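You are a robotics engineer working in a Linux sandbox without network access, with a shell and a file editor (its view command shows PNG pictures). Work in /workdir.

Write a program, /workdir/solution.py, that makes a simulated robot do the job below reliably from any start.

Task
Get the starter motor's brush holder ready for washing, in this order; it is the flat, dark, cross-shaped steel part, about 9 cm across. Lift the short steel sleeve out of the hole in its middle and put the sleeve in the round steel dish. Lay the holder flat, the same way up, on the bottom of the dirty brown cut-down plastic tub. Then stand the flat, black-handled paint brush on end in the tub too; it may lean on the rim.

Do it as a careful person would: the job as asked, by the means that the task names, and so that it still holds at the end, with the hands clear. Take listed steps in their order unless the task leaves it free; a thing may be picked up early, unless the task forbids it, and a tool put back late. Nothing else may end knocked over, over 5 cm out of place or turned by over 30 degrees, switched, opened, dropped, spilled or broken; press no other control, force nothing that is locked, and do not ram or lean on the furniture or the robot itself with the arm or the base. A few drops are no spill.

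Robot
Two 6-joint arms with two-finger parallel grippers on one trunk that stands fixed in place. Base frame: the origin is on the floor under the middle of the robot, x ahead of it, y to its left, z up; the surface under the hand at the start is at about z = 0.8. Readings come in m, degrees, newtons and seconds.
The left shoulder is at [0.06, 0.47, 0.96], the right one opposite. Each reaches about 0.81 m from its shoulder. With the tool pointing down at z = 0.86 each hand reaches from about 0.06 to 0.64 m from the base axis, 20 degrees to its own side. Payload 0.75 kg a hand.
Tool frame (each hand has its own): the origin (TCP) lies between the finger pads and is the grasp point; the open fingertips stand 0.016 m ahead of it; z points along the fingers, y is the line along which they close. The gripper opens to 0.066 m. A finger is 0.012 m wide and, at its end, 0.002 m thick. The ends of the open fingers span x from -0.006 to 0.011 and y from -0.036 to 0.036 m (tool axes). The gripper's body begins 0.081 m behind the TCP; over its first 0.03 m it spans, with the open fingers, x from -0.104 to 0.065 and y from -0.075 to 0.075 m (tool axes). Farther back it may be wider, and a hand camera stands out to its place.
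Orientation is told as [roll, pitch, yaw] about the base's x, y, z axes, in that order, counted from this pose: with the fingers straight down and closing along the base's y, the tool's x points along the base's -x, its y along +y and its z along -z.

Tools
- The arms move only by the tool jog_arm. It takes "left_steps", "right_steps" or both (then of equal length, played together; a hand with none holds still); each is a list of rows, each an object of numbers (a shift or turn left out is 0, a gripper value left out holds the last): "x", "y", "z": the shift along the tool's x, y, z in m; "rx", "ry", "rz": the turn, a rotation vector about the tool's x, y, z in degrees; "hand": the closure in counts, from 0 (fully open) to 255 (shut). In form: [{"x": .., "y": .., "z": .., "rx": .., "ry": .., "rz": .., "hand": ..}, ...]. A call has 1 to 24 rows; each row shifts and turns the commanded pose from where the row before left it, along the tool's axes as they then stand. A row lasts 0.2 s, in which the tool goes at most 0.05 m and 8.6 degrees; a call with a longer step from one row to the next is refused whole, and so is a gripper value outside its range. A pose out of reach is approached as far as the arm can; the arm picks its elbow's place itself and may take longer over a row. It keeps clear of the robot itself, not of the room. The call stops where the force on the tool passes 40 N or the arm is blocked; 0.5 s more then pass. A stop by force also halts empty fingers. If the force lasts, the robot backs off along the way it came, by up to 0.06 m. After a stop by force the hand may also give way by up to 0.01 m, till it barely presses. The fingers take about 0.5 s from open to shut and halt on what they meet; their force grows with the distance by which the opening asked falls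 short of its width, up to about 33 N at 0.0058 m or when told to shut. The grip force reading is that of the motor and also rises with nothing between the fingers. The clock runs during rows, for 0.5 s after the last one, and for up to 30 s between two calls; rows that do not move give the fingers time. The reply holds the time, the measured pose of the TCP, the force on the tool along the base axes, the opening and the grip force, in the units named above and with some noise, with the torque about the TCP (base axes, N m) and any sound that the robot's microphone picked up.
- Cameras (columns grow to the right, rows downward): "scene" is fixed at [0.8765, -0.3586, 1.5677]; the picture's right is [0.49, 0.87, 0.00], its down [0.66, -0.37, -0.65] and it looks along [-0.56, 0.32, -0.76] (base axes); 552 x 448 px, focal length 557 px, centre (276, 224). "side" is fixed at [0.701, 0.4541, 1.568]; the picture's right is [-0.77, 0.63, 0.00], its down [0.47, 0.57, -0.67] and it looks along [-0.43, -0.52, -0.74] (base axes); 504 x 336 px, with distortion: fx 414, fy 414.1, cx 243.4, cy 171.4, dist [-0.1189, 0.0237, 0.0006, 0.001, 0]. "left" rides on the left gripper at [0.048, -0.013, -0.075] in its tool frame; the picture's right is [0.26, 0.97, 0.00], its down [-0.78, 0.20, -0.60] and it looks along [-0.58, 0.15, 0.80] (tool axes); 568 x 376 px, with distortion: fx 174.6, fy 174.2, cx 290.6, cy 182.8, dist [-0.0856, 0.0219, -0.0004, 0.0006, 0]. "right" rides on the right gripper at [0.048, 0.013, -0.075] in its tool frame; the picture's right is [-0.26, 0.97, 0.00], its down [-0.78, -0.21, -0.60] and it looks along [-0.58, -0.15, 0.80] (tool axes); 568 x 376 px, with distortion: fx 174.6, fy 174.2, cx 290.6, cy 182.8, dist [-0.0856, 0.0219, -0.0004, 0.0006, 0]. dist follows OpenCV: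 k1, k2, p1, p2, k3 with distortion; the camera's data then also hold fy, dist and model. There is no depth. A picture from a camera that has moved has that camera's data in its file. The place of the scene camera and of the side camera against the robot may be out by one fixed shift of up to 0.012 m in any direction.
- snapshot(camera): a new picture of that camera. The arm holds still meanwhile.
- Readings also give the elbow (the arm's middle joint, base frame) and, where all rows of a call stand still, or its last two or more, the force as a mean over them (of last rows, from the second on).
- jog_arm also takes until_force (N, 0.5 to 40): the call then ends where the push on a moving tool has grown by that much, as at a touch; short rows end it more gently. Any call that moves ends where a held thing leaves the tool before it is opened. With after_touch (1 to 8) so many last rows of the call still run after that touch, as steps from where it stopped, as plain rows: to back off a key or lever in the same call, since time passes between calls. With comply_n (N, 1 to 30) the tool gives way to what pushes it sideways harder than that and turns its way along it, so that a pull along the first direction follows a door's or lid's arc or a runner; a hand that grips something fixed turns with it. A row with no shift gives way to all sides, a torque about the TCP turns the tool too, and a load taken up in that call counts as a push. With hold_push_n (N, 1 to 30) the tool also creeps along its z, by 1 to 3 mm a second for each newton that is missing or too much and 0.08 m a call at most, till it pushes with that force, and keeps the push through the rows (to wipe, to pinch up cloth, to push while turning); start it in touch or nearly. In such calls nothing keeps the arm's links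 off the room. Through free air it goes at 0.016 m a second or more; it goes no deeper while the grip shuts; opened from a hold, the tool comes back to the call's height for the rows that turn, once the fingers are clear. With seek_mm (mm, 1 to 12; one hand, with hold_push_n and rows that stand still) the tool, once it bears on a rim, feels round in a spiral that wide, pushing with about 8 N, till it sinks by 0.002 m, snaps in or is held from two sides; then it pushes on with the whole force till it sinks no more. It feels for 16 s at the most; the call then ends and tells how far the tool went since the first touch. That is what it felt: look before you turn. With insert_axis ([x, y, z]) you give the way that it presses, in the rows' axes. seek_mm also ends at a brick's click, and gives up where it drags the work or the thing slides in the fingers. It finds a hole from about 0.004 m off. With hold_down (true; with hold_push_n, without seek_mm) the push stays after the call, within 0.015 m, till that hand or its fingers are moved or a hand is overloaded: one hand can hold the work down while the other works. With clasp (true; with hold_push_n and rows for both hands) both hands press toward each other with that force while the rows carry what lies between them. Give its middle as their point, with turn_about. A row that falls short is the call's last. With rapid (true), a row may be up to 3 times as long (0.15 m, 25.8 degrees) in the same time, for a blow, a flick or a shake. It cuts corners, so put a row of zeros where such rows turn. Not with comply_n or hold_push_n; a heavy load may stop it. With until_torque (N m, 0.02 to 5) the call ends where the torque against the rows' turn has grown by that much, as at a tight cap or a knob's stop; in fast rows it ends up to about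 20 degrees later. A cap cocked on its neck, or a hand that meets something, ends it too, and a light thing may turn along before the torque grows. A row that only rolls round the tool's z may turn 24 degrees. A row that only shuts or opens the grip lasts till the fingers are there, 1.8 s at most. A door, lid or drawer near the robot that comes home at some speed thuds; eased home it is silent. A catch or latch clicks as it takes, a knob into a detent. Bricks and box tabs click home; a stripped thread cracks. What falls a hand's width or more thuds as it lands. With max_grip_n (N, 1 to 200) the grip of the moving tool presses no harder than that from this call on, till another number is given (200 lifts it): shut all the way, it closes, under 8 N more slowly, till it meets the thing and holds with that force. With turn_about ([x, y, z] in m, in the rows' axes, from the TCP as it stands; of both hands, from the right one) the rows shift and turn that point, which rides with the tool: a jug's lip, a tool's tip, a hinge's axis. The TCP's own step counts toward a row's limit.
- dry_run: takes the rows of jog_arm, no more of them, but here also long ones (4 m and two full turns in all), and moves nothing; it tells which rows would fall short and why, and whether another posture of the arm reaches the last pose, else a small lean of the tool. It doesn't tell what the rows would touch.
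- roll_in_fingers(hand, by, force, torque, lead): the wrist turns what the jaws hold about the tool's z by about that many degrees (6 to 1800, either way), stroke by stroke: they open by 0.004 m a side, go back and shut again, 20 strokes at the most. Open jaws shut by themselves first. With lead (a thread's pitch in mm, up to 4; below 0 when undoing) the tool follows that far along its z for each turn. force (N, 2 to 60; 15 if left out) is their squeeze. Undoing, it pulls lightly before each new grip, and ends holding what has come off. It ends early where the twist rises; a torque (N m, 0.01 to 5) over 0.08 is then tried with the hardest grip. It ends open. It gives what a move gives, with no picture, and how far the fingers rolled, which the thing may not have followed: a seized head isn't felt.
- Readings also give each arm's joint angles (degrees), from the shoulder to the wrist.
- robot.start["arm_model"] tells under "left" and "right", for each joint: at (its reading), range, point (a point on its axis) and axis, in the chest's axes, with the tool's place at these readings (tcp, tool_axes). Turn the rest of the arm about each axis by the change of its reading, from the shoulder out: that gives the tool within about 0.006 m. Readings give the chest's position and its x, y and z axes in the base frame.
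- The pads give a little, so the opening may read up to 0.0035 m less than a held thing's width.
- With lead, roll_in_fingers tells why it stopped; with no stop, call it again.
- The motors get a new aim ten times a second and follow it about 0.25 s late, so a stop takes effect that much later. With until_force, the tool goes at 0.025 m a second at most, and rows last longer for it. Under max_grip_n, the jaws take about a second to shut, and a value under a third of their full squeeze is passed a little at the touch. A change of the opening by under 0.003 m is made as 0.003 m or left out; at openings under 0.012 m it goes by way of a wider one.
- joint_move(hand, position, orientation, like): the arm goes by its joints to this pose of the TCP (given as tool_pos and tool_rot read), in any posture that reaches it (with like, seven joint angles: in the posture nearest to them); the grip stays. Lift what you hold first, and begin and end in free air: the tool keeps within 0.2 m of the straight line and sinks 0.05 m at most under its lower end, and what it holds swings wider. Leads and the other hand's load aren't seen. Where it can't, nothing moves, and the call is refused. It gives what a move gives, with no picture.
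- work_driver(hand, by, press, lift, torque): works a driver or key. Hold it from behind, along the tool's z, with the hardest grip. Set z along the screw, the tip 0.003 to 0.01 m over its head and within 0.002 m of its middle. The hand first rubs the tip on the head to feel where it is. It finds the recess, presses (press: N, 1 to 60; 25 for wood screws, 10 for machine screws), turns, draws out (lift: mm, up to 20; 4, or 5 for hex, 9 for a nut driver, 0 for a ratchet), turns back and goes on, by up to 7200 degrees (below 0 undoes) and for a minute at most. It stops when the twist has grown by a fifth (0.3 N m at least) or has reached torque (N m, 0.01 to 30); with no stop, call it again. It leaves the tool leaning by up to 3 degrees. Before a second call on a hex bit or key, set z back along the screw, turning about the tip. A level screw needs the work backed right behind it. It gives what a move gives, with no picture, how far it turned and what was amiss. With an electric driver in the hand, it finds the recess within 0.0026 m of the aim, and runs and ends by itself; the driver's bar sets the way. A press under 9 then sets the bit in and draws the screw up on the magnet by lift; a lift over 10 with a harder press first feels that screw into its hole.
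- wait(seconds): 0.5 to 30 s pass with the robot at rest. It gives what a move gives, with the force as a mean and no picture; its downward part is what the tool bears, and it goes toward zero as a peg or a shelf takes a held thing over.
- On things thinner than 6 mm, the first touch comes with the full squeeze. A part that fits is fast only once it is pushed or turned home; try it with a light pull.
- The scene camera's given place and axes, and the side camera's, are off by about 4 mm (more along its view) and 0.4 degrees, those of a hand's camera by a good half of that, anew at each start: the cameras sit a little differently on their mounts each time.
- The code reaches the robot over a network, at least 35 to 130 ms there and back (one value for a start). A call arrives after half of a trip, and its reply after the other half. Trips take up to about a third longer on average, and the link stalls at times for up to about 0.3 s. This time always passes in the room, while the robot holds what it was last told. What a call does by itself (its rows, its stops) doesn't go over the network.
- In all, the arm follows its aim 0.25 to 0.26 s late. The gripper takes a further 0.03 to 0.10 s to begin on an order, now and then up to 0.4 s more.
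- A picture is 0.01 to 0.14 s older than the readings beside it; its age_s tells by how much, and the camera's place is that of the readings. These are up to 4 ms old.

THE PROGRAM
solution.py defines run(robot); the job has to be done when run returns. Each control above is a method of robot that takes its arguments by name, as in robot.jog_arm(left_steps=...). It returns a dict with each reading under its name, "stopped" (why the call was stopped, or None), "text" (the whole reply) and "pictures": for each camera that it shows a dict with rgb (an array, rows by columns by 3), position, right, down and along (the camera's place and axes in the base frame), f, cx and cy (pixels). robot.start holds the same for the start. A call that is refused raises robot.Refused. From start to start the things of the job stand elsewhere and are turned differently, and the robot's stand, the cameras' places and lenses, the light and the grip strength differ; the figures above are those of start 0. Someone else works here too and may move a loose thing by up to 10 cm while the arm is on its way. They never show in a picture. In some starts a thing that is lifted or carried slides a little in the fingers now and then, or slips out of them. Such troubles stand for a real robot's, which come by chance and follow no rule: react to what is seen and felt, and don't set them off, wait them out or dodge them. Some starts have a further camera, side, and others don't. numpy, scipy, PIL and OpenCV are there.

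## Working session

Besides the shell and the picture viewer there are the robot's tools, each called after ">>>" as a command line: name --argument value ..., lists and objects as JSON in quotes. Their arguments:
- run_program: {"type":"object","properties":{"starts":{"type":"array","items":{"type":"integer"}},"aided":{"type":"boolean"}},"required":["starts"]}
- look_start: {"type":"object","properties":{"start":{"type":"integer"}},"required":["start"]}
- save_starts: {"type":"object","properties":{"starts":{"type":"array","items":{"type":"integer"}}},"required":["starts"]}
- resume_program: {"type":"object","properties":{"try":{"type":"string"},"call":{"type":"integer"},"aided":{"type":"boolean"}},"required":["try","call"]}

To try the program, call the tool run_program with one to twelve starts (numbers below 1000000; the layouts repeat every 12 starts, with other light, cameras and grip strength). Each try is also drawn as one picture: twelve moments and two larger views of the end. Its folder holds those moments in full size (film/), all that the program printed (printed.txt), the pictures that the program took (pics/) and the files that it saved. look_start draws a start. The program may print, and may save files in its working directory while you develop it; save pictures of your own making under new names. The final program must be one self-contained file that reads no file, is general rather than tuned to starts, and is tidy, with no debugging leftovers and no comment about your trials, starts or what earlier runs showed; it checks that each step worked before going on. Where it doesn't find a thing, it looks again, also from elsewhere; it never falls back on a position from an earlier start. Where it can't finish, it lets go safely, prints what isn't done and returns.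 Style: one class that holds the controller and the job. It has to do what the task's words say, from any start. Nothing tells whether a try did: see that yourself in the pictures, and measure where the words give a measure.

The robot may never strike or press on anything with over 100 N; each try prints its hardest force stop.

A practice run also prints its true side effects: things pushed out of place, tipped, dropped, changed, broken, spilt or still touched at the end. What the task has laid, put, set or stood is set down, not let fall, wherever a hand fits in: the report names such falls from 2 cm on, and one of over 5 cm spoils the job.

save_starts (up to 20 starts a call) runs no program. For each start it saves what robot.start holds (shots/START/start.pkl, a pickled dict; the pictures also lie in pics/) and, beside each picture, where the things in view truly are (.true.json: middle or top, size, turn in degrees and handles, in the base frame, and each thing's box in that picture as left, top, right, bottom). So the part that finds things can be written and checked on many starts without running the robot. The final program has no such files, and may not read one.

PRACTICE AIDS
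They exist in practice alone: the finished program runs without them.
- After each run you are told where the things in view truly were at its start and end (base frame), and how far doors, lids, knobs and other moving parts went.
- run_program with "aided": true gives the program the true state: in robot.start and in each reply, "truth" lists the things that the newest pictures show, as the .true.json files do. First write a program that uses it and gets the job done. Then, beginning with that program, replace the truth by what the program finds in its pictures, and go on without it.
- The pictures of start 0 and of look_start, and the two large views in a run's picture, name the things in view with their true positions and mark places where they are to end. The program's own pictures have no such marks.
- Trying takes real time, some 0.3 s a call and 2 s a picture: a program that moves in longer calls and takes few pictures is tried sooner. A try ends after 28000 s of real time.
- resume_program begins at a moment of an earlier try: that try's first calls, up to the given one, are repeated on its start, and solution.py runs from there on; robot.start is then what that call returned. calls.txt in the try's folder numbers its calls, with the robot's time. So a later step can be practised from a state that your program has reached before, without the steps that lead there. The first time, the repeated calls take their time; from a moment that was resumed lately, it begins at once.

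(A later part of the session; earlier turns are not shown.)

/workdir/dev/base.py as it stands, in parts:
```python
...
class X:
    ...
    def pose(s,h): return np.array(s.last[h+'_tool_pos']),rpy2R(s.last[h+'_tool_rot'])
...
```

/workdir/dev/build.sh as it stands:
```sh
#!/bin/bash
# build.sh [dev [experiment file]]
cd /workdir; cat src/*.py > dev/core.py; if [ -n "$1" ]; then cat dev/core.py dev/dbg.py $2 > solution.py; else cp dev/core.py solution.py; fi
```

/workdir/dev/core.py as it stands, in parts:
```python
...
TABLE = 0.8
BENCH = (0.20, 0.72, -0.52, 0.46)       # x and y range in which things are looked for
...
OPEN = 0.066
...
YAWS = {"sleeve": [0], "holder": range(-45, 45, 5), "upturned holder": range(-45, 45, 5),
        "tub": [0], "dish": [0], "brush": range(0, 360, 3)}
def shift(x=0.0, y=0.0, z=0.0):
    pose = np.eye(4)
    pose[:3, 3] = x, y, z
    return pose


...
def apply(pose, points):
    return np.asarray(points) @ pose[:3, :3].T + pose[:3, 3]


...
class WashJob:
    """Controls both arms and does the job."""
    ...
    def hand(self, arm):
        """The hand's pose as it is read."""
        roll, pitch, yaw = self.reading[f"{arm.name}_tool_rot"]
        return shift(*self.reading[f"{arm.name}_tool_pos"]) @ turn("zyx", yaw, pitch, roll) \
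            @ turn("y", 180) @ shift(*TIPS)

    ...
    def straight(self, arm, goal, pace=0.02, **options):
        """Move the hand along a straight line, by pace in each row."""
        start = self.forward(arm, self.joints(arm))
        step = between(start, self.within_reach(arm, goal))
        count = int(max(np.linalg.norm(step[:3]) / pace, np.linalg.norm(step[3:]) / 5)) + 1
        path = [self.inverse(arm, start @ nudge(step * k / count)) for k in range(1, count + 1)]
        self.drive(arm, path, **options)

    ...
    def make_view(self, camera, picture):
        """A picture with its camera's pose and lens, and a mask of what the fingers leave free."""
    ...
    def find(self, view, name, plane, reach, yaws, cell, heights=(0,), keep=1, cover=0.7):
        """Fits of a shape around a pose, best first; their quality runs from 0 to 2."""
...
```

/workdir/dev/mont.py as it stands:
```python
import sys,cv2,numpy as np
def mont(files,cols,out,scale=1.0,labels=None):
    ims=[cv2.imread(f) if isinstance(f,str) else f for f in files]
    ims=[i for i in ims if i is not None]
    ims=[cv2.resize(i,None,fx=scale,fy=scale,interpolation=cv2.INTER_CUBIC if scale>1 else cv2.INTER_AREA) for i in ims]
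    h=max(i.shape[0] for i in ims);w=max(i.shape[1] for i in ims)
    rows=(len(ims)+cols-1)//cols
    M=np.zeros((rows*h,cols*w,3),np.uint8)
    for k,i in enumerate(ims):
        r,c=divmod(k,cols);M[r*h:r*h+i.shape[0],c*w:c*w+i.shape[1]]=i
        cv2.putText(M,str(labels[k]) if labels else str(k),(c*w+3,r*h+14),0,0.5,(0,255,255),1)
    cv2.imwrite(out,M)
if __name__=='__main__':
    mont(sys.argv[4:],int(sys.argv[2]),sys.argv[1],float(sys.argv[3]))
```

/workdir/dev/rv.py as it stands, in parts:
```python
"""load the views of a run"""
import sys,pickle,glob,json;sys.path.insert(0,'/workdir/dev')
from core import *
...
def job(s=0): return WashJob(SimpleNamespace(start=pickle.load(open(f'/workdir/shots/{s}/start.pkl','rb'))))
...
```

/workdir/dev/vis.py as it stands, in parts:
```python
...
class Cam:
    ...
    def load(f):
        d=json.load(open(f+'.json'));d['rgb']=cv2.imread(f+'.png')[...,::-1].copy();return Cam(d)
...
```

```bash
cd /workdir && dev/build.sh && awk 'length>120' solution.py; python3 -m pyflakes solution.py 2>/dev/null; python3 -c "import ast;ast.parse(open('/workdir/solution.py').read())"; grep -n "open(\|truth\|pickle" solution.py; diff /tmp/sol_v062.py solution.py; cp solution.py /tmp/sol_v067.py; rm -rf /tmp/src_v067; cp -r src /tmp/src_v067
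```

```text
732c732,734
<         if name not in self.lost or name in self.places and seen_around(self.places[name][:2, 3], 1):
---
>         if name not in self.lost or name == "sleeve" and self.fell_back():
>             return
>         if name in self.places and seen_around(self.places[name][:2, 3], 1):
740a743,759
>     def fell_back(self):
>         """Look whether the sleeve has fallen back into the holder, or lies aslant on it."""
>         planes = [shift(z=HOLDER.height) @ turn("zy", azimuth, tilt) @ shift(z=-SLEEVE.height / 2)
>                   for azimuth, tilt in [(0, 0), *product(range(0, 360, 45), (20, 40))]]
>         for view in self.glances(self.places["holder"][:3, 3], 70, 0.16, 3):
>             if not self.sight(view, "holder"):
>                 continue
>             holder = self.places["holder"]
>             fits = [fit for plane in planes for fit in self.find(view, "sleeve", holder @ plane, 0.02, [0], 0.0012)]
>             if self.accept("sleeve", fits, SURE):
>                 seat = np.linalg.inv(holder) @ self.places.pop("sleeve")
>                 if slope(seat) > LEANING or np.hypot(*seat[:2, 3]) > SLEEVE.radius / 2:
>                     tilt = turn("zy", bearing(seat[:2, 2]), slope(seat))
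>                     self.places["sleeve"] = holder @ shift(*seat[:3, 3]) @ tilt
>                 return True
>         return False
> 
801,802c820,821
<         """Fits of a thing on a cup's floor."""
<         floor = place @ shift(z=cup.floor)
---
>         """Fits of a thing on a cup's floor. The gleam of the dish can pass for a poor fit of the sleeve."""
>         floor, least = place @ shift(z=cup.floor), SURE if cup is DISH else LIKELY
804c823
<                 if apart(fit.pose, floor) < cup.floor_radius - 0.01]
---
>                 if apart(fit.pose, floor) < cup.floor_radius - 0.01 and fit.quality > least]
839c858
<         deeper = 0.006 * (slope(place) > LEANING)           # there is room under a thing that leans
---
>         deeper = 0.006 * (name == "brush" and slope(place) > LEANING)       # there is room under a brush that leans
932,935c951,955
<     @staticmethod
<     def sleeve_grasps():
<         """Across the sleeve, with the fingers in two of the holder's open channels."""
<         return [SimpleNamespace(pose=shift(z=0.008) @ pointing(tilt, roll), sides=range(0, 360, 90),
---
>     def sleeve_grasps(self):
>         """Across the sleeve, with the fingers in two of the holder's open channels.
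>         One that lies aslant is taken by the two sides that are equally high."""
>         aslant = "sleeve" in self.places and slope(self.places["sleeve"]) > LEANING
>         return [SimpleNamespace(pose=shift(z=0.008) @ pointing(tilt, roll), sides=range(0, 360, 180 if aslant else 90),
```

>>> run_program --starts '[196,197,198,199,200,201,202,203,204,205,206,207]'

```text
start 196: the program ran to its end; ended at 158 s after 82 calls; force stops 0; side effects: none; picture: runs/067_start196/film.png
truly, at the start (base frame, m): keeper sleeve middle [0.41, 0.0, 0.809], turned -90.0 degrees; dish top [0.383, 0.245, 0.814], turned 50.0 degrees; brush holder middle [0.41, 0.0, 0.806], turned -90.0 degrees; wash tub top [0.55, 0.02, 0.804], turned -90.0 degrees; paint brush middle [0.496, -0.145, 0.806], turned -24.0 degrees; cut-down tub middle [0.55, 0.02, 0.837], turned -90.0 degrees; steel parts dish middle [0.383, 0.245, 0.821], turned 50.0 degrees
truly, at the end (base frame, m): keeper sleeve middle [0.387, 0.241, 0.823], turned -57.0 degrees; dish top [0.383, 0.245, 0.814], turned 50.0 degrees; brush holder middle [0.567, 0.012, 0.81], turned -125.0 degrees; wash tub top [0.554, 0.014, 0.804], turned -85.0 degrees; paint brush middle [0.504, 0.001, 0.9], turned 17.0 degrees; cut-down tub middle [0.554, 0.014, 0.837], turned -85.0 degrees; steel parts dish middle [0.383, 0.245, 0.821], turned 50.0 degrees
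truly, parts that move: centre plate turns from 0 (shut) to 360 (open) degrees: 0 at the start, 0 to 0 on the way, 0 at the end; shift fork turns from 0 (shut) to 22 (open) degrees: -0 at the start, -0 to -0 on the way, -0 at the end; drive pinion slides from 0 (shut) to 15 (open) mm: -0 at the start, -0 to -0 on the way, -0 at the end; tester switch turns from -18 (shut) to 18 (open) degrees: -17.9 at the start, -17.9 to -17.9 on the way, -17.9 at the end; spring coil slides from 0 (shut) to 5 (open) mm: 0 at the start, 0 to 0 on the way, 0 at the end

start 197: the program ran to its end; ended at 196 s after 103 calls; force stops 0; side effects: none; picture: runs/067_start197/film.png
truly, at the start (base frame, m): keeper sleeve middle [0.36, -0.1, 0.809], turned -90.0 degrees; dish top [0.352, 0.123, 0.814], turned -78.0 degrees; brush holder middle [0.36, -0.1, 0.806], turned -90.0 degrees; wash tub top [0.5, -0.08, 0.804], turned -90.0 degrees; paint brush middle [0.441, -0.352, 0.806], turned 62.0 degrees; cut-down tub middle [0.5, -0.08, 0.837], turned -90.0 degrees; steel parts dish middle [0.352, 0.123, 0.821], turned -78.0 degrees; scrap of emery cloth middle [0.612, -0.265, 0.806], its own corners [[0.596, -0.222, 0.805], [0.592, -0.307, 0.807], [0.629, -0.308, 0.806], [0.632, -0.224, 0.807]], 94% lying open; carbon brush middle [0.628, -0.358, 0.811], turned -80.0 degrees; carbon brush middle [0.64, -0.322, 0.811], turned 10.0 degrees; starter armature middle [0.691, -0.16, 0.834], turned -131.0 degrees; solenoid plunger middle [0.672, -0.255, 0.813], turned -80.0 degrees
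truly, at the end (base frame, m): keeper sleeve middle [0.351, 0.122, 0.823], turned -79.0 degrees; dish top [0.352, 0.123, 0.814], turned -78.0 degrees; brush holder middle [0.492, -0.016, 0.81], turned -59.0 degrees; wash tub top [0.481, -0.024, 0.804], turned -86.0 degrees; paint brush middle [0.431, -0.021, 0.901], turned 2.0 degrees; cut-down tub middle [0.481, -0.024, 0.837], turned -86.0 degrees; steel parts dish middle [0.352, 0.123, 0.821], turned -78.0 degrees; tester switch middle [0.618, 0.432, 0.824], turned to -17.9 degrees (shut -18.0, open 18.0); carbon brush middle [0.628, -0.358, 0.811], turned -80.0 degrees; scrap of emery cloth middle [0.612, -0.265, 0.806], its own corners [[0.596, -0.222, 0.805], [0.592, -0.307, 0.807], [0.629, -0.308, 0.806], [0.632, -0.224, 0.807]], 94% lying open; carbon brush middle [0.64, -0.322, 0.811], turned 10.0 degrees
truly, parts that move: centre plate turns from 0 (shut) to 360 (open) degrees: 0 at the start, 0 to 0 on the way, 0 at the end; shift fork turns from 0 (shut) to 22 (open) degrees: -0 at the start, -0 to -0 on the way, -0 at the end; drive pinion slides from 0 (shut) to 15 (open) mm: -0 at the start, -0 to -0 on the way, -0 at the end; tester switch turns from -18 (shut) to 18 (open) degrees: -17.9 at the start, -17.9 to -17.9 on the way, -17.9 at the end; spring coil slides from 0 (shut) to 5 (open) mm: 0 at the start, 0 to 0 on the way, 0 at the end
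Setback: the right arm was stopped: stopped in row 8 (right hand): the held thing left the tool; the commanded pose is now the measured one.
Setback: the holder slipped out of the fingers.
Setback: the brush has slid in the fingers.

start 198: the program ran to its end; ended at 258 s after 136 calls; force stops 0; side effects: none; picture: runs/067_start198/film.png
truly, at the start (base frame, m): keeper sleeve middle [0.36, -0.05, 0.809], turned -90.0 degrees; dish top [0.34, 0.155, 0.814], turned 54.0 degrees; brush holder middle [0.36, -0.05, 0.806], turned -90.0 degrees; wash tub top [0.5, -0.03, 0.804], turned -90.0 degrees; paint brush middle [0.36, -0.272, 0.806], turned 32.0 degrees; cut-down tub middle [0.5, -0.03, 0.837], turned -90.0 degrees; steel parts dish middle [0.34, 0.155, 0.821], turned 54.0 degrees; scrap of emery cloth middle [0.612, -0.215, 0.806], its own corners [[0.596, -0.172, 0.805], [0.592, -0.257, 0.807], [0.629, -0.258, 0.806], [0.632, -0.174, 0.807]], 94% lying open; carbon brush middle [0.628, -0.308, 0.811], turned -80.0 degrees; carbon brush middle [0.64, -0.272, 0.811], turned 10.0 degrees; starter armature middle [0.691, -0.11, 0.834], turned -131.0 degrees; solenoid plunger middle [0.672, -0.205, 0.813], turned -80.0 degrees; shift fork middle [0.717, -0.089, 0.868], turned to -0.0 degrees (shut 0.0, open 22.0); centre plate middle [0.707, -0.091, 0.839], turned to 0.0 degrees (shut 0.0, open 360.0); taped carton middle [0.655, 0.013, 0.818], turned -89.0 degrees; rubber ring middle [0.722, -0.183, 0.806], turned -90.0 degrees
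truly, at the end (base frame, m): keeper sleeve middle [0.342, 0.155, 0.823], turned -80.0 degrees; dish top [0.34, 0.155, 0.814], turned 54.0 degrees; brush holder middle [0.507, -0.018, 0.81], turned -62.0 degrees; wash tub top [0.5, -0.029, 0.804], turned -89.0 degrees; paint brush middle [0.486, -0.078, 0.9], turned 76.0 degrees; cut-down tub middle [0.5, -0.029, 0.837], turned -89.0 degrees; steel parts dish middle [0.34, 0.155, 0.821], turned 54.0 degrees; tester switch middle [0.618, 0.482, 0.824], turned to -17.9 degrees (shut -18.0, open 18.0); carbon brush middle [0.628, -0.308, 0.811], turned -80.0 degrees; scrap of emery cloth middle [0.612, -0.215, 0.806], its own corners [[0.596, -0.172, 0.805], [0.592, -0.257, 0.807], [0.629, -0.258, 0.806], [0.632, -0.174, 0.807]], 94% lying open; carbon brush middle [0.64, -0.272, 0.811], turned 10.0 degrees
truly, parts that move: shift fork turns from 0 (shut) to 22 (open) degrees: -0 at the start, -0 to -0 on the way, -0 at the end; centre plate turns from 0 (shut) to 360 (open) degrees: 0 at the start, 0 to 0 on the way, 0 at the end; drive pinion slides from 0 (shut) to 15 (open) mm: -0 at the start, -0 to -0 on the way, -0 at the end; tester switch turns from -18 (shut) to 18 (open) degrees: -17.9 at the start, -17.9 to -17.9 on the way, -17.9 at the end; spring coil slides from 0 (shut) to 5 (open) mm: 0 at the start, 0 to 0 on the way, 0 at the end
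Setback: the holder is not where it was.
Setback: the right arm was stopped: stopped in row 9 (right hand): the held thing left the tool; the commanded pose is now the measured one.
Setback: the holder slipped out of the fingers.
Setback: the brush has to be taken in another grasp.

start 199: the program ran to its end; ended at 149 s after 82 calls; force stops 0; side effects: none; picture: runs/067_start199/film.png
truly, at the start (base frame, m): keeper sleeve middle [0.36, -0.1, 0.809], turned -90.0 degrees; dish top [0.393, 0.114, 0.814], turned 24.0 degrees; brush holder middle [0.36, -0.1, 0.806], turned -90.0 degrees; wash tub top [0.5, -0.08, 0.804], turned -90.0 degrees; paint brush middle [0.372, -0.276, 0.806], turned -81.0 degrees; cut-down tub middle [0.5, -0.08, 0.837], turned -90.0 degrees; steel parts dish middle [0.393, 0.114, 0.821], turned 24.0 degrees; scrap of emery cloth middle [0.612, -0.265, 0.806], its own corners [[0.596, -0.222, 0.805], [0.592, -0.307, 0.807], [0.629, -0.308, 0.806], [0.632, -0.224, 0.807]], 94% lying open; carbon brush middle [0.64, -0.322, 0.811], turned 10.0 degrees; carbon brush middle [0.628, -0.358, 0.811], turned -80.0 degrees; starter armature middle [0.691, -0.16, 0.834], turned -131.0 degrees; solenoid plunger middle [0.672, -0.255, 0.813], turned -80.0 degrees; shift fork middle [0.717, -0.138, 0.868], turned to -0.0 degrees (shut 0.0, open 22.0); centre plate middle [0.707, -0.141, 0.839], turned to 0.0 degrees (shut 0.0, open 360.0); rubber ring middle [0.722, -0.233, 0.806], turned -90.0 degrees; taped carton middle [0.655, -0.037, 0.818], turned -89.0 degrees
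truly, at the end (base frame, m): keeper sleeve middle [0.396, 0.116, 0.823], turned -72.0 degrees; dish top [0.393, 0.114, 0.814], turned 24.0 degrees; brush holder middle [0.514, -0.065, 0.81], turned -77.0 degrees; wash tub top [0.503, -0.071, 0.804], turned -87.0 degrees; paint brush middle [0.479, -0.116, 0.901], turned 63.0 degrees; cut-down tub middle [0.503, -0.071, 0.837], turned -87.0 degrees; steel parts dish middle [0.393, 0.114, 0.821], turned 24.0 degrees; tester switch middle [0.618, 0.432, 0.824], turned to -17.9 degrees (shut -18.0, open 18.0); carbon brush middle [0.628, -0.358, 0.811], turned -80.0 degrees; scrap of emery cloth middle [0.612, -0.265, 0.806], its own corners [[0.596, -0.222, 0.805], [0.592, -0.307, 0.807], [0.629, -0.308, 0.806], [0.632, -0.224, 0.807]], 94% lying open
truly, parts that move: shift fork turns from 0 (shut) to 22 (open) degrees: -0 at the start, -0 to -0 on the way, -0 at the end; centre plate turns from 0 (shut) to 360 (open) degrees: 0 at the start, 0 to 0 on the way, 0 at the end; drive pinion slides from 0 (shut) to 15 (open) mm: -0 at the start, -0 to -0 on the way, -0 at the end; tester switch turns from -18 (shut) to 18 (open) degrees: -17.9 at the start, -17.9 to -17.9 on the way, -17.9 at the end; spring coil slides from 0 (shut) to 5 (open) mm: 0 at the start, 0 to 0 on the way, 0 at the end; spray trigger turns from 0 (shut) to 16 (open) degrees: -0 at the start, -0 to -0 on the way, -0 at the end

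start 200: the program ran to its end; ended at 182 s after 97 calls; force stops 0; side effects: none; picture: runs/067_start200/film.png
truly, at the start (base frame, m): keeper sleeve middle [0.46, 0.0, 0.809], turned -90.0 degrees; dish top [0.525, 0.21, 0.814], turned -122.0 degrees; brush holder middle [0.46, 0.0, 0.806], turned -90.0 degrees; wash tub top [0.584, -0.056, 0.804], turned -9.0 degrees; paint brush middle [0.469, -0.268, 0.806], turned -174.0 degrees; cut-down tub middle [0.584, -0.056, 0.837], turned -9.0 degrees; steel parts dish middle [0.525, 0.21, 0.821], turned -122.0 degrees
truly, at the end (base frame, m): keeper sleeve middle [0.524, 0.209, 0.823], turned -57.0 degrees; dish top [0.525, 0.21, 0.814], turned -122.0 degrees; brush holder middle [0.597, -0.032, 0.81], turned -66.0 degrees; wash tub top [0.59, -0.044, 0.804], turned -15.0 degrees; paint brush middle [0.565, -0.089, 0.9], turned 61.0 degrees; cut-down tub middle [0.59, -0.044, 0.837], turned -15.0 degrees; steel parts dish middle [0.525, 0.21, 0.821], turned -122.0 degrees
truly, parts that move: centre plate turns from 0 (shut) to 360 (open) degrees: 0 at the start, 0 to 0 on the way, 0 at the end; shift fork turns from 0 (shut) to 22 (open) degrees: -0 at the start, -0 to -0 on the way, -0 at the end; drive pinion slides from 0 (shut) to 15 (open) mm: -0 at the start, -0 to -0 on the way, -0 at the end; tester switch turns from -18 (shut) to 18 (open) degrees: -17.9 at the start, -17.9 to -17.9 on the way, -17.9 at the end; spring coil slides from 0 (shut) to 5 (open) mm: 0 at the start, 0 to 0 on the way, 0 at the end
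Setback: the brush has to be taken in another grasp.

start 201: the program ran to its end; ended at 148 s after 82 calls; force stops 0; side effects: none; picture: runs/067_start201/film.png
truly, at the start (base frame, m): keeper sleeve middle [0.41, -0.05, 0.809], turned -90.0 degrees; dish top [0.517, 0.22, 0.814], turned -38.0 degrees; brush holder middle [0.41, -0.05, 0.806], turned -90.0 degrees; paint brush middle [0.432, -0.306, 0.806], turned -43.0 degrees; cut-down tub middle [0.55, -0.03, 0.837], turned -90.0 degrees; steel parts dish middle [0.517, 0.22, 0.821], turned -38.0 degrees; scrap of emery cloth middle [0.662, -0.215, 0.806], its own corners [[0.646, -0.172, 0.805], [0.642, -0.257, 0.807], [0.679, -0.258, 0.806], [0.682, -0.174, 0.807]], 94% lying open; carbon brush middle [0.678, -0.308, 0.811], turned -80.0 degrees; carbon brush middle [0.69, -0.272, 0.811], turned 10.0 degrees
truly, at the end (base frame, m): keeper sleeve middle [0.517, 0.217, 0.823], turned -59.0 degrees; dish top [0.517, 0.22, 0.814], turned -38.0 degrees; brush holder middle [0.561, -0.012, 0.81], turned -55.0 degrees; paint brush middle [0.54, -0.069, 0.901], turned 76.0 degrees; cut-down tub middle [0.553, -0.022, 0.837], turned -88.0 degrees; steel parts dish middle [0.517, 0.22, 0.821], turned -38.0 degrees
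truly, parts that move: centre plate turns from 0 (shut) to 360 (open) degrees: 0 at the start, 0 to 0 on the way, 0 at the end; shift fork turns from 0 (shut) to 22 (open) degrees: -0 at the start, -0 to -0 on the way, -0 at the end; drive pinion slides from 0 (shut) to 15 (open) mm: -0 at the start, -0 to -0 on the way, -0 at the end; spring coil slides from 0 (shut) to 5 (open) mm: 0 at the start, 0 to 0 on the way, 0 at the end

start 202: the program ran to its end; ended at 202 s after 103 calls; force stops 0; side effects: none; picture: runs/067_start202/film.png
truly, at the start (base frame, m): keeper sleeve middle [0.41, -0.05, 0.809], turned -90.0 degrees; dish top [0.448, 0.187, 0.814], turned 129.0 degrees; brush holder middle [0.41, -0.05, 0.806], turned -90.0 degrees; wash tub top [0.518, -0.106, 0.804], turned 1.0 degrees; paint brush middle [0.418, -0.274, 0.806], turned 32.0 degrees; cut-down tub middle [0.518, -0.106, 0.837], turned 1.0 degrees; steel parts dish middle [0.448, 0.187, 0.821], turned 129.0 degrees
truly, at the end (base frame, m): keeper sleeve middle [0.446, 0.185, 0.823], turned -60.0 degrees; dish top [0.448, 0.187, 0.814], turned 129.0 degrees; brush holder middle [0.515, -0.065, 0.81], turned -125.0 degrees; wash tub top [0.513, -0.079, 0.804], turned -7.0 degrees; paint brush middle [0.522, -0.129, 0.9], turned 99.0 degrees; cut-down tub middle [0.513, -0.079, 0.837], turned -7.0 degrees; steel parts dish middle [0.448, 0.187, 0.821], turned 129.0 degrees
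truly, parts that move: centre plate turns from 0 (shut) to 360 (open) degrees: 0 at the start, 0 to 0 on the way, 0 at the end; shift fork turns from 0 (shut) to 22 (open) degrees: -0 at the start, -0 to -0 on the way, -0 at the end; drive pinion slides from 0 (shut) to 15 (open) mm: -0 at the start, -0 to -0 on the way, -0 at the end; tester switch turns from -18 (shut) to 18 (open) degrees: -17.9 at the start, -17.9 to -17.9 on the way, -17.9 at the end; spring coil slides from 0 (shut) to 5 (open) mm: 0 at the start, 0 to 0 on the way, 0 at the end
Setback: the holder has been moved.
Setback: the brush has to be taken in another grasp.

start 203: the program ran to its end; ended at 291 s after 148 calls; force stops 0; side effects: none; picture: runs/067_start203/film.png
truly, at the start (base frame, m): keeper sleeve middle [0.41, 0.0, 0.809], turned -90.0 degrees; dish top [0.345, 0.269, 0.814], turned 178.0 degrees; brush holder middle [0.41, 0.0, 0.806], turned -90.0 degrees; wash tub top [0.55, 0.02, 0.804], turned -90.0 degrees; paint brush middle [0.386, -0.168, 0.806], turned -55.0 degrees; cut-down tub middle [0.55, 0.02, 0.837], turned -90.0 degrees; steel parts dish middle [0.345, 0.269, 0.821], turned 178.0 degrees
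truly, at the end (base frame, m): keeper sleeve middle [0.344, 0.267, 0.823], turned -81.0 degrees; dish top [0.345, 0.269, 0.814], turned 178.0 degrees; brush holder middle [0.577, -0.003, 0.81], turned -126.0 degrees; wash tub top [0.563, -0.003, 0.804], turned -85.0 degrees; paint brush middle [0.513, -0.013, 0.9], turned 15.0 degrees; cut-down tub middle [0.563, -0.003, 0.837], turned -85.0 degrees; steel parts dish middle [0.345, 0.269, 0.821], turned 178.0 degrees
truly, parts that move: centre plate turns from 0 (shut) to 360 (open) degrees: 0 at the start, 0 to 0 on the way, 0 at the end; shift fork turns from 0 (shut) to 22 (open) degrees: -0 at the start, -0 to -0 on the way, -0 at the end; drive pinion slides from 0 (shut) to 15 (open) mm: -0 at the start, -0 to -0 on the way, -0 at the end; spring coil slides from 0 (shut) to 5 (open) mm: 0 at the start, 0 to 0 on the way, 0 at the end; spray trigger turns from 0 (shut) to 16 (open) degrees: -0 at the start, -0 to -0 on the way, -0 at the end
Setback: the left arm was stopped: stopped in row 8 (left hand): the held thing left the tool; the commanded pose is now the measured one.
Setback: the holder slipped out of the fingers.
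Setback: the right arm was stopped: stopped in row 5 (right hand): the held thing left the tool; the commanded pose is now the measured one.
Setback: the holder slipped out of the fingers.
Setback: the holder has to be taken in another grasp.

start 204: the program ran to its end; ended at 151 s after 82 calls; force stops 0; side effects: none; picture: runs/067_start204/film.png
truly, at the start (base frame, m): keeper sleeve middle [0.41, -0.05, 0.809], turned -90.0 degrees; dish top [0.421, 0.183, 0.814], turned -64.0 degrees; brush holder middle [0.41, -0.05, 0.806], turned -90.0 degrees; wash tub top [0.55, -0.03, 0.804], turned -90.0 degrees; paint brush middle [0.438, -0.294, 0.806], turned -6.0 degrees; cut-down tub middle [0.55, -0.03, 0.837], turned -90.0 degrees; steel parts dish middle [0.421, 0.183, 0.821], turned -64.0 degrees
truly, at the end (base frame, m): keeper sleeve middle [0.423, 0.181, 0.823], turned -60.0 degrees; dish top [0.421, 0.183, 0.814], turned -64.0 degrees; brush holder middle [0.559, -0.021, 0.81], turned -70.0 degrees; wash tub top [0.549, -0.03, 0.804], turned -90.0 degrees; paint brush middle [0.528, -0.077, 0.9], turned 68.0 degrees; cut-down tub middle [0.549, -0.03, 0.837], turned -90.0 degrees; steel parts dish middle [0.421, 0.183, 0.821], turned -64.0 degrees
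truly, parts that move: centre plate turns from 0 (shut) to 360 (open) degrees: 0 at the start, 0 to 0 on the way, 0 at the end; shift fork turns from 0 (shut) to 22 (open) degrees: -0 at the start, -0 to -0 on the way, -0 at the end; drive pinion slides from 0 (shut) to 15 (open) mm: -0 at the start, -0 to -0 on the way, -0 at the end; tester switch turns from -18 (shut) to 18 (open) degrees: -17.9 at the start, -17.9 to -17.9 on the way, -17.9 at the end; spring coil slides from 0 (shut) to 5 (open) mm: 0 at the start, 0 to 0 on the way, 0 at the end

start 205: the program ran to its end; ended at 201 s after 103 calls; force stops 0; side effects: none; picture: runs/067_start205/film.png
truly, at the start (base frame, m): keeper sleeve middle [0.41, -0.1, 0.809], turned -90.0 degrees; dish top [0.46, 0.146, 0.814], turned -27.0 degrees; brush holder middle [0.41, -0.1, 0.806], turned -90.0 degrees; wash tub top [0.532, -0.088, 0.804], turned -91.0 degrees; paint brush middle [0.525, -0.328, 0.806], turned 136.0 degrees; cut-down tub middle [0.532, -0.088, 0.837], turned -91.0 degrees; steel parts dish middle [0.46, 0.146, 0.821], turned -27.0 degrees; scrap of emery cloth middle [0.662, -0.265, 0.806], its own corners [[0.646, -0.222, 0.805], [0.642, -0.307, 0.807], [0.679, -0.308, 0.806], [0.682, -0.224, 0.807]], 94% lying open; carbon brush middle [0.678, -0.358, 0.811], turned -80.0 degrees; carbon brush middle [0.69, -0.322, 0.811], turned 10.0 degrees; starter armature middle [0.741, -0.16, 0.834], turned -131.0 degrees
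truly, at the end (base frame, m): keeper sleeve middle [0.462, 0.143, 0.823], turned -79.0 degrees; dish top [0.46, 0.146, 0.814], turned -27.0 degrees; brush holder middle [0.556, -0.079, 0.81], turned -68.0 degrees; wash tub top [0.548, -0.092, 0.804], turned -87.0 degrees; paint brush middle [0.53, -0.141, 0.899], turned 71.0 degrees; cut-down tub middle [0.548, -0.092, 0.837], turned -87.0 degrees; steel parts dish middle [0.46, 0.146, 0.821], turned -27.0 degrees; tester switch middle [0.668, 0.432, 0.824], turned to -17.9 degrees (shut -18.0, open 18.0)
truly, parts that move: centre plate turns from 0 (shut) to 360 (open) degrees: 0 at the start, 0 to 0 on the way, 0 at the end; shift fork turns from 0 (shut) to 22 (open) degrees: -0 at the start, -0 to -0 on the way, -0 at the end; drive pinion slides from 0 (shut) to 15 (open) mm: -0 at the start, -0 to -0 on the way, -0 at the end; tester switch turns from -18 (shut) to 18 (open) degrees: -17.9 at the start, -17.9 to -17.9 on the way, -17.9 at the end; spring coil slides from 0 (shut) to 5 (open) mm: 0 at the start, 0 to 0 on the way, 0 at the end
Setback: the right arm was stopped: stopped in row 10 (right hand): the held thing left the tool; the commanded pose is now the measured one.
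Setback: the holder slipped out of the fingers.

start 206: the program ran to its end; ended at 148 s after 81 calls; force stops 0; side effects: none; picture: runs/067_start206/film.png
truly, at the start (base frame, m): keeper sleeve middle [0.36, -0.1, 0.809], turned -90.0 degrees; dish top [0.332, 0.104, 0.814], turned -26.0 degrees; brush holder middle [0.36, -0.1, 0.806], turned -90.0 degrees; wash tub top [0.5, -0.08, 0.804], turned -90.0 degrees; paint brush middle [0.349, -0.359, 0.806], turned 153.0 degrees; cut-down tub middle [0.5, -0.08, 0.837], turned -90.0 degrees; steel parts dish middle [0.332, 0.104, 0.821], turned -26.0 degrees; scrap of emery cloth middle [0.612, -0.265, 0.806], its own corners [[0.596, -0.222, 0.805], [0.592, -0.307, 0.807], [0.629, -0.308, 0.806], [0.632, -0.224, 0.807]], 94% lying open; carbon brush middle [0.628, -0.358, 0.811], turned -80.0 degrees; carbon brush middle [0.64, -0.322, 0.811], turned 10.0 degrees; starter armature middle [0.691, -0.16, 0.834], turned -131.0 degrees; solenoid plunger middle [0.672, -0.255, 0.813], turned -80.0 degrees; shift fork middle [0.717, -0.138, 0.868], turned to -0.0 degrees (shut 0.0, open 22.0); centre plate middle [0.707, -0.141, 0.839], turned to 0.0 degrees (shut 0.0, open 360.0); rubber ring middle [0.722, -0.233, 0.806], turned -90.0 degrees; shaft cap middle [0.734, -0.27, 0.811], turned -90.0 degrees
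truly, at the end (base frame, m): keeper sleeve middle [0.333, 0.107, 0.823], turned -31.0 degrees; dish top [0.332, 0.104, 0.814], turned -26.0 degrees; brush holder middle [0.516, -0.087, 0.81], turned -75.0 degrees; wash tub top [0.503, -0.083, 0.804], turned -88.0 degrees; paint brush middle [0.456, -0.068, 0.901], turned -18.0 degrees; cut-down tub middle [0.503, -0.083, 0.837], turned -88.0 degrees; steel parts dish middle [0.332, 0.104, 0.821], turned -26.0 degrees; tester switch middle [0.618, 0.432, 0.824], turned to -17.9 degrees (shut -18.0, open 18.0); carbon brush middle [0.628, -0.358, 0.811], turned -80.0 degrees; scrap of emery cloth middle [0.612, -0.265, 0.806], its own corners [[0.596, -0.222, 0.805], [0.592, -0.307, 0.807], [0.629, -0.308, 0.806], [0.632, -0.224, 0.807]], 94% lying open
truly, parts that move: shift fork turns from 0 (shut) to 22 (open) degrees: -0 at the start, -0 to -0 on the way, -0 at the end; centre plate turns from 0 (shut) to 360 (open) degrees: 0 at the start, 0 to 0 on the way, 0 at the end; drive pinion slides from 0 (shut) to 15 (open) mm: -0 at the start, -0 to -0 on the way, -0 at the end; tester switch turns from -18 (shut) to 18 (open) degrees: -17.9 at the start, -17.9 to -17.9 on the way, -17.9 at the end; spray trigger turns from 0 (shut) to 16 (open) degrees: -0 at the start, -0 to -0 on the way, -0 at the end

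start 207: the program ran to its end; ended at 149 s after 81 calls; force stops 0; side effects: none; picture: runs/067_start207/film.png
truly, at the start (base frame, m): keeper sleeve middle [0.36, -0.05, 0.809], turned -90.0 degrees; dish top [0.436, 0.213, 0.814], turned 16.0 degrees; brush holder middle [0.36, -0.05, 0.806], turned -90.0 degrees; wash tub top [0.5, -0.03, 0.804], turned -90.0 degrees; paint brush middle [0.313, -0.278, 0.806], turned -156.0 degrees; cut-down tub middle [0.5, -0.03, 0.837], turned -90.0 degrees; steel parts dish middle [0.436, 0.213, 0.821], turned 16.0 degrees; scrap of emery cloth middle [0.612, -0.215, 0.806], its own corners [[0.596, -0.172, 0.805], [0.592, -0.257, 0.807], [0.629, -0.258, 0.806], [0.632, -0.174, 0.807]], 94% lying open; carbon brush middle [0.628, -0.308, 0.811], turned -80.0 degrees; carbon brush middle [0.64, -0.272, 0.811], turned 10.0 degrees; starter armature middle [0.691, -0.11, 0.834], turned -131.0 degrees; solenoid plunger middle [0.672, -0.205, 0.813], turned -80.0 degrees; shift fork middle [0.717, -0.089, 0.868], turned to -0.0 degrees (shut 0.0, open 22.0); centre plate middle [0.707, -0.091, 0.839], turned to 0.0 degrees (shut 0.0, open 360.0); taped carton middle [0.655, 0.013, 0.818], turned -89.0 degrees; rubber ring middle [0.722, -0.183, 0.806], turned -90.0 degrees
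truly, at the end (base frame, m): keeper sleeve middle [0.439, 0.209, 0.823], turned -59.0 degrees; dish top [0.436, 0.213, 0.814], turned 16.0 degrees; brush holder middle [0.512, -0.02, 0.81], turned -58.0 degrees; wash tub top [0.501, -0.027, 0.804], turned -89.0 degrees; paint brush middle [0.485, -0.072, 0.902], turned 69.0 degrees; cut-down tub middle [0.501, -0.027, 0.837], turned -89.0 degrees; steel parts dish middle [0.436, 0.213, 0.821], turned 16.0 degrees; tester switch middle [0.618, 0.482, 0.824], turned to -17.9 degrees (shut -18.0, open 18.0); carbon brush middle [0.628, -0.308, 0.811], turned -80.0 degrees; scrap of emery cloth middle [0.612, -0.215, 0.806], its own corners [[0.596, -0.172, 0.805], [0.592, -0.257, 0.807], [0.629, -0.258, 0.806], [0.632, -0.174, 0.807]], 94% lying open; carbon brush middle [0.64, -0.272, 0.811], turned 10.0 degrees
truly, parts that move: shift fork turns from 0 (shut) to 22 (open) degrees: -0 at the start, -0 to -0 on the way, -0 at the end; centre plate turns from 0 (shut) to 360 (open) degrees: 0 at the start, 0 to 0 on the way, 0 at the end; drive pinion slides from 0 (shut) to 15 (open) mm: -0 at the start, -0 to -0 on the way, -0 at the end; tester switch turns from -18 (shut) to 18 (open) degrees: -17.9 at the start, -17.9 to -17.9 on the way, -17.9 at the end; spring coil slides from 0 (shut) to 5 (open) mm: 0 at the start, 0 to 0 on the way, 0 at the end; spray trigger turns from 0 (shut) to 16 (open) degrees: -0 at the start, -0 to -0 on the way, -0 at the end
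```

```bash
cd /workdir && for s in 197 198 203 205; do echo "== $s"; grep -n -i -B3 -A1 "left the tool" runs/067_start$s/calls.txt | cut -c1-260; done | head -60; head -3 runs/067_start197/calls.txt | cut -c1-300
```

```text
== 197
== 198
== 203
== 205
1 10.1 s jog_arm
2 14.1 s jog_arm
3 14.1 s snapshot
```

View /workdir/runs/067_start197/film.png

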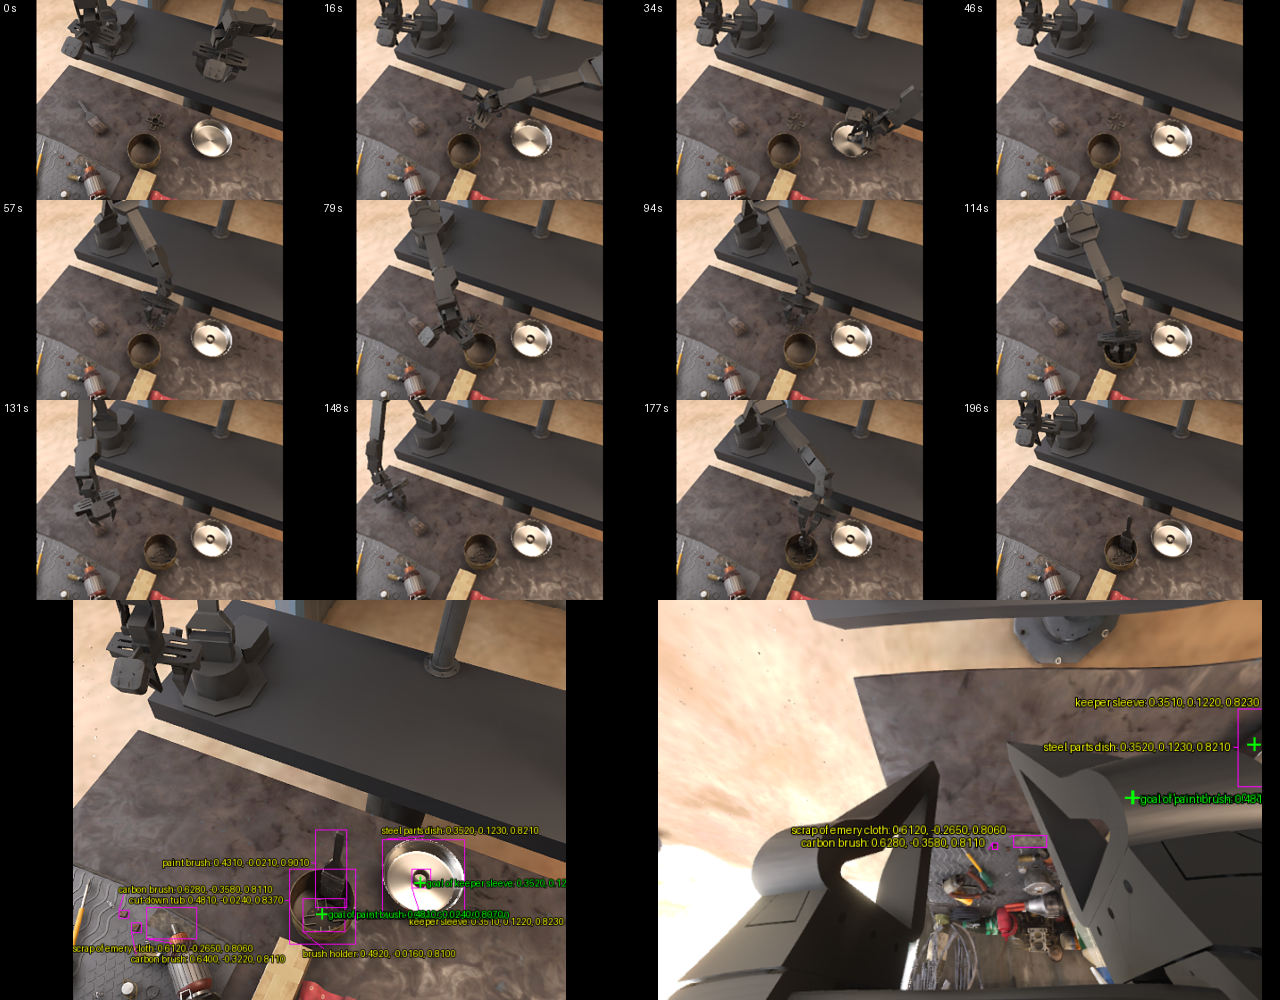

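```bash
cd /workdir && cat > dev/t_tubtrace.py <<'E'
import sys,json;sys.path.insert(0,'/workdir/dev')
from rv import *
from PIL import Image
run=sys.argv[1];j=job()
T={int(l.split()[0]):l.split()[1] for l in open(f'runs/{run}/calls.txt')}
snaps=[int(l.split()[0]) for l in open(f'runs/{run}/calls.txt') if 'snapshot' in l]
F=[f for f in sorted(glob.glob(f'runs/{run}/pics/*.json')) if not f.split('/')[-1].startswith('000')]
j.reading=dict(j.reading)
for c,f in zip(snaps,F):
    if not float(sys.argv[2])<float(T[c])<float(sys.argv[3]): continue
    d=json.load(open(f));d['rgb']=np.array(Image.open(f[:-4]+'png').convert('RGB'));cam=f.split('_')[-1][:-5]
    v=j.make_view(cam,d);out=f'{c} t{T[c]} {cam}'
    for n in('tub','holder'):
        fits=j.find(v,n,shift(z=TABLE),BENCH,YAWS[n],.002,keep=3)
        if fits and fits[0].quality>1.05: out+=f' | {n} {fits[0].quality:.2f} {(fits[0].pose[:3,3]*1e3).round()}'
    if v.hand is not None: out+=f' | tips {(v.hand[:3,3]*1e3).round()} lowest {1e3*apply(v.hand,j.arms[cam].points)[:,2].min():.0f}'
    print(out)
E
python3 dev/t_tubtrace.py 067_start197 50 115; sed -n '28,44p' runs/067_start197/calls.txt | tr '\n' ';'; for s in 198 203 205; do echo; python3 dev/t_tubtrace.py 067_start$s 50 125 | cut -c1-130; done
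```

```text
26 t52.6 right | holder 1.45 [352. -96. 800.] | tips [353. -95. 894.] lowest 892
28 t54.5 right | holder 1.38 [353. -97. 800.] | tips [350. -96. 851.] lowest 849
30 t57.0 right | holder 1.15 [353. -98. 800.] | tips [374. -96. 824.] lowest 822
37 t70.3 right | tub 1.84 [476. -26. 805.] | holder 1.72 [ 366. -102.  799.] | tips [497. -89. 910.] lowest 905
39 t73.6 right | tub 1.68 [469. -23. 803.] | holder 1.11 [ 360. -101.  799.] | tips [482. -78. 909.] lowest 904
41 t79.1 right | tub 1.57 [477. -19. 808.] | holder 1.54 [368. -94. 800.] | tips [490. -78. 910.] lowest 904
43 t81.9 right | holder 1.71 [361. -84. 800.] | tips [317. -75. 955.] lowest 954
46 t89.6 right | tub 1.45 [464. -23. 801.] | holder 1.54 [356. -99. 799.] | tips [348. -89. 896.] lowest 893
48 t91.6 right | holder 1.45 [ 356. -100.  799.] | tips [354. -98. 853.] lowest 850
50 t94.1 right | holder 1.17 [ 357. -102.  800.] | tips [378. -98. 825.] lowest 822
57 t107.5 right | tub 1.22 [475. -27. 806.] | tips [472. -29. 912.] lowest 909
59 t109.4 right | tub 1.29 [478. -27. 805.] | tips [493. -19. 893.] lowest 890
28 54.5 s snapshot;29 56.9 s jog_arm;30 57.0 s snapshot;31 59.6 s jog_arm;32 60.6 s jog_arm;33 63.5 s jog_arm;34 66.1 s jog_arm;35 68.1 s jog_arm;36 70.3 s jog_arm;37 70.3 s snapshot;38 73.5 s jog_arm;39 73.6 s snapshot;40 79.0 s jog_arm;41 79.1 s snapshot;42 81.8 s jog_arm;43 81.9 s snapshot;44 87.5 s jog_arm;
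26 t51.4 right | tub 1.30 [352.  91. 803.] | holder 1.42 [369. -62. 798.] | tips [354. -48. 894.] lowest 891
28 t53.6 right | tub 1.05 [355.  83. 795.] | holder 1.11 [345.  -8. 798.] | tips [367. -63. 854.] lowest 851
31 t57.3 right | tub 1.66 [498. -35. 798.] | holder 1.60 [334.  -4. 804.] | tips [491. -46. 907.] lowest 902
34 t65.1 right | tub 1.48 [496. -40. 798.] | holder 1.17 [633. -25. 805.] | tips [485. -41. 906.] lowest 901
36 t68.3 right | tub 1.60 [497. -41. 797.] | holder 1.72 [332.  -7. 802.] | tips [482. -26. 906.] lowest 901
38 t71.0 right | tub 1.33 [477. -40. 808.] | holder 1.70 [333. -12. 797.] | tips [338. -32. 951.] lowest 945
41 t80.4 right | tub 1.48 [344. 100. 802.] | holder 1.54 [342. -10. 798.] | tips [325. -14. 894.] lowest 892
43 t82.4 right | holder 1.18 [343.  -8. 799.] | tips [344. -15. 852.] lowest 849
45 t84.7 right | holder 1.10 [344.  -7. 799.] | tips [367. -14. 826.] lowest 823
52 t97.9 right | tub 1.53 [499. -37. 798.] | holder 1.55 [341.  -7. 805.] | tips [491. -50. 910.] lowest 904
55 t104.8 right | tub 1.43 [496. -40. 798.] | tips [485. -51. 902.] lowest 897
57 t108.2 right | tub 1.57 [496. -41. 797.] | holder 1.72 [336.  -9. 802.] | tips [484. -33. 908.] lowest 902
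59 t111.1 right | tub 1.18 [329. 123. 814.] | holder 1.71 [336. -16. 798.] | tips [314.  26. 951.] lowest 945
62 t120.7 right | tub 1.55 [345.  99. 803.] | holder 1.57 [346. -12. 798.] | tips [327. -16. 899.] lowest 896
64 t123.0 right | holder 1.23 [347. -10. 798.] | tips [346. -16. 853.] lowest 851

29 t52.3 left | holder 1.15 [410.   6. 804.] | tips [413. -19. 828.] lowest 825
36 t66.1 left | tub 1.81 [547.  22. 805.] | holder 1.65 [ 396. -106.  813.] | tips [542.  44. 906.] lowest 902
39 t76.5 left | tub 1.59 [545.  25. 798.] | holder 1.17 [ 396. -104.  803.] | tips [525.  15. 908.] lowest 903
43 t88.3 right | tub 1.43 [401. 195. 794.] | tips [545. -18. 902.] lowest 897
45 t91.3 right | tub 1.48 [560.   9. 792.] | holder 1.76 [ 396. -111.  797.] | tips [360.  -8. 947.] lowest 937
47 t94.8 right | holder 1.77 [ 406. -109.  800.] | tips [ 419. -118.  896.] lowest 893
49 t96.7 right | holder 1.75 [ 405. -107.  800.] | tips [ 431. -115.  851.] lowest 848
51 t98.7 right | holder 1.70 [ 404. -106.  800.] | tips [ 431. -112.  825.] lowest 822
58 t113.5 right | tub 1.43 [400. 195. 797.] | tips [536.  -7. 907.] lowest 902

26 t52.6 right | tub 1.12 [449.  75. 802.] | holder 1.53 [ 406. -107.  796.] | tips [ 394. -102.  897.] lowest 894
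28 t54.8 right | holder 1.43 [ 409. -108.  797.] | tips [ 404. -109.  849.] lowest 847
30 t57.3 right | holder 1.11 [ 410. -107.  799.] | tips [ 431. -111.  823.] lowest 820
37 t71.8 right | tub 1.81 [549. -85. 801.] | tips [534. -91. 909.] lowest 904
39 t75.0 right | tub 1.63 [548. -87. 799.] | holder 1.69 [ 467. -129.  801.] | tips [523. -82. 910.] lowest 906
41 t81.0 right | tub 1.67 [548. -87. 802.] | holder 1.71 [ 466. -129.  803.] | tips [524. -89. 908.] lowest 902
43 t83.7 right | tub 1.48 [537. -89. 797.] | holder 1.71 [ 461. -133.  795.] | tips [371. -87. 954.] lowest 954
46 t91.5 right | tub 1.47 [551. -98. 794.] | holder 1.64 [ 468. -137.  795.] | tips [ 449. -132.  895.] lowest 893
48 t93.7 right | tub 1.17 [553. -98. 795.] | holder 1.41 [ 470. -137.  797.] | tips [ 465. -139.  849.] lowest 846
50 t96.3 right | holder 1.11 [ 472. -137.  798.] | tips [ 492. -143.  823.] lowest 820
57 t110.2 right | tub 1.12 [552. -90. 800.] | tips [552. -93. 909.] lowest 906
59 t112.3 right | tub 1.14 [553. -88. 800.] | tips [573. -85. 887.] lowest 883
```

```bash
cd /workdir && cat > solution.py <<'E'
import numpy as np
def run(robot):
    for k in range(4):
        r=robot.snapshot(camera='scene')
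        print(round(r['time'],1),np.round(r['right_tool_pos'],3),[(t['name'],t['centre'],t['tilt']) for t in r['truth'] if t['name'] in('cut-down tub','brush holder')])
        robot.wait(seconds=1.5)
E
```

```text
(no output)
```

>>> resume_program --try "067_start197" --call 35 --aided true

```text
start 197: the program crashed; ended at 68 s after 1 calls; force stops 0; side effects: none; picture: runs/068_start197/film.png
truly, at the start (base frame, m): keeper sleeve middle [0.36, -0.1, 0.809], turned -90.0 degrees; dish top [0.352, 0.123, 0.814], turned -78.0 degrees; brush holder middle [0.36, -0.1, 0.806], turned -90.0 degrees; wash tub top [0.5, -0.08, 0.804], turned -90.0 degrees; paint brush middle [0.441, -0.352, 0.806], turned 62.0 degrees; cut-down tub middle [0.5, -0.08, 0.837], turned -90.0 degrees; steel parts dish middle [0.352, 0.123, 0.821], turned -78.0 degrees; scrap of emery cloth middle [0.612, -0.265, 0.806], its own corners [[0.596, -0.222, 0.805], [0.592, -0.307, 0.807], [0.629, -0.308, 0.806], [0.632, -0.224, 0.807]], 94% lying open; carbon brush middle [0.628, -0.358, 0.811], turned -80.0 degrees; carbon brush middle [0.64, -0.322, 0.811], turned 10.0 degrees; starter armature middle [0.691, -0.16, 0.834], turned -131.0 degrees; solenoid plunger middle [0.672, -0.255, 0.813], turned -80.0 degrees
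truly, at the end (base frame, m): keeper sleeve middle [0.351, 0.122, 0.823], turned -79.0 degrees; dish top [0.352, 0.123, 0.814], turned -78.0 degrees; brush holder middle [0.364, -0.102, 0.806], turned -90.0 degrees; wash tub top [0.5, -0.08, 0.804], turned -90.0 degrees; paint brush middle [0.441, -0.352, 0.806], turned 62.0 degrees; cut-down tub middle [0.5, -0.08, 0.837], turned -90.0 degrees; steel parts dish middle [0.352, 0.123, 0.821], turned -78.0 degrees; taped carton middle [0.655, -0.037, 0.818], turned -89.0 degrees; scrap of emery cloth middle [0.612, -0.265, 0.806], its own corners [[0.596, -0.222, 0.805], [0.592, -0.307, 0.807], [0.629, -0.308, 0.806], [0.632, -0.224, 0.807]], 94% lying open; starter armature middle [0.691, -0.16, 0.834], turned -131.0 degrees; centre plate middle [0.707, -0.141, 0.839], turned to 0.0 degrees (shut 0.0, open 360.0); shift fork middle [0.717, -0.138, 0.868], turned to -0.0 degrees (shut 0.0, open 22.0); solenoid plunger middle [0.672, -0.255, 0.813], turned -80.0 degrees; carbon brush middle [0.64, -0.322, 0.811], turned 10.0 degrees; drive pinion middle [0.727, -0.117, 0.834], slid to -0.0 (shut 0.0, open 0.015); carbon brush middle [0.628, -0.358, 0.811], turned -80.0 degrees
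truly, parts that move: centre plate turns from 0 (shut) to 360 (open) degrees: 0 at the start, 0 to 0 on the way, 0 at the end; shift fork turns from 0 (shut) to 22 (open) degrees: -0 at the start, -0 to -0 on the way, -0 at the end; drive pinion slides from 0 (shut) to 15 (open) mm: -0 at the start, -0 to -0 on the way, -0 at the end; tester switch turns from -18 (shut) to 18 (open) degrees: -17.9 at the start, -17.9 to -17.9 on the way, -17.9 at the end
Traceback (most recent call last):
  File "solution.py", line 5, in run
    print(round(r['time'],1),np.round(r['right_tool_pos'],3),[(t['name'],t['centre'],t['tilt']) for t in r['truth'] if t['name'] in('cut-down tub','brush holder')])
                ~^^^^^^^^
KeyError: 'time'
```

```bash
cd /workdir && cat dev/core.py > solution.py && cat >> solution.py <<'E'
def run(robot):
    s=WashJob(robot);arm=s.arms['right']
    def tell(tag):
        r=robot.snapshot(camera='scene')
        print(tag,round(s.reading['time'],1),np.round(s.hand(arm)[:3,3],3),[(t['centre'],t['tilt']) for t in r['truth'] if t['name'] in('cut-down tub',)])
    for k in range(3):
        s.reading=robot.wait(seconds=1.5);tell('still')
    s.straight(arm,shift(z=.94-s.hand(arm)[2,3])@s.hand(arm),.01,opening=OPEN);tell('up')
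    for k in range(5):
        s.straight(arm,shift(x=.025)@s.hand(arm),.02);tell('over')
    for k in range(3):
        s.straight(arm,shift(z=-.01)@s.hand(arm),.02);tell('down')
    for k in range(3):
        s.reading=robot.wait(seconds=1.5);tell('still')
E
```

```text
(no output)
```

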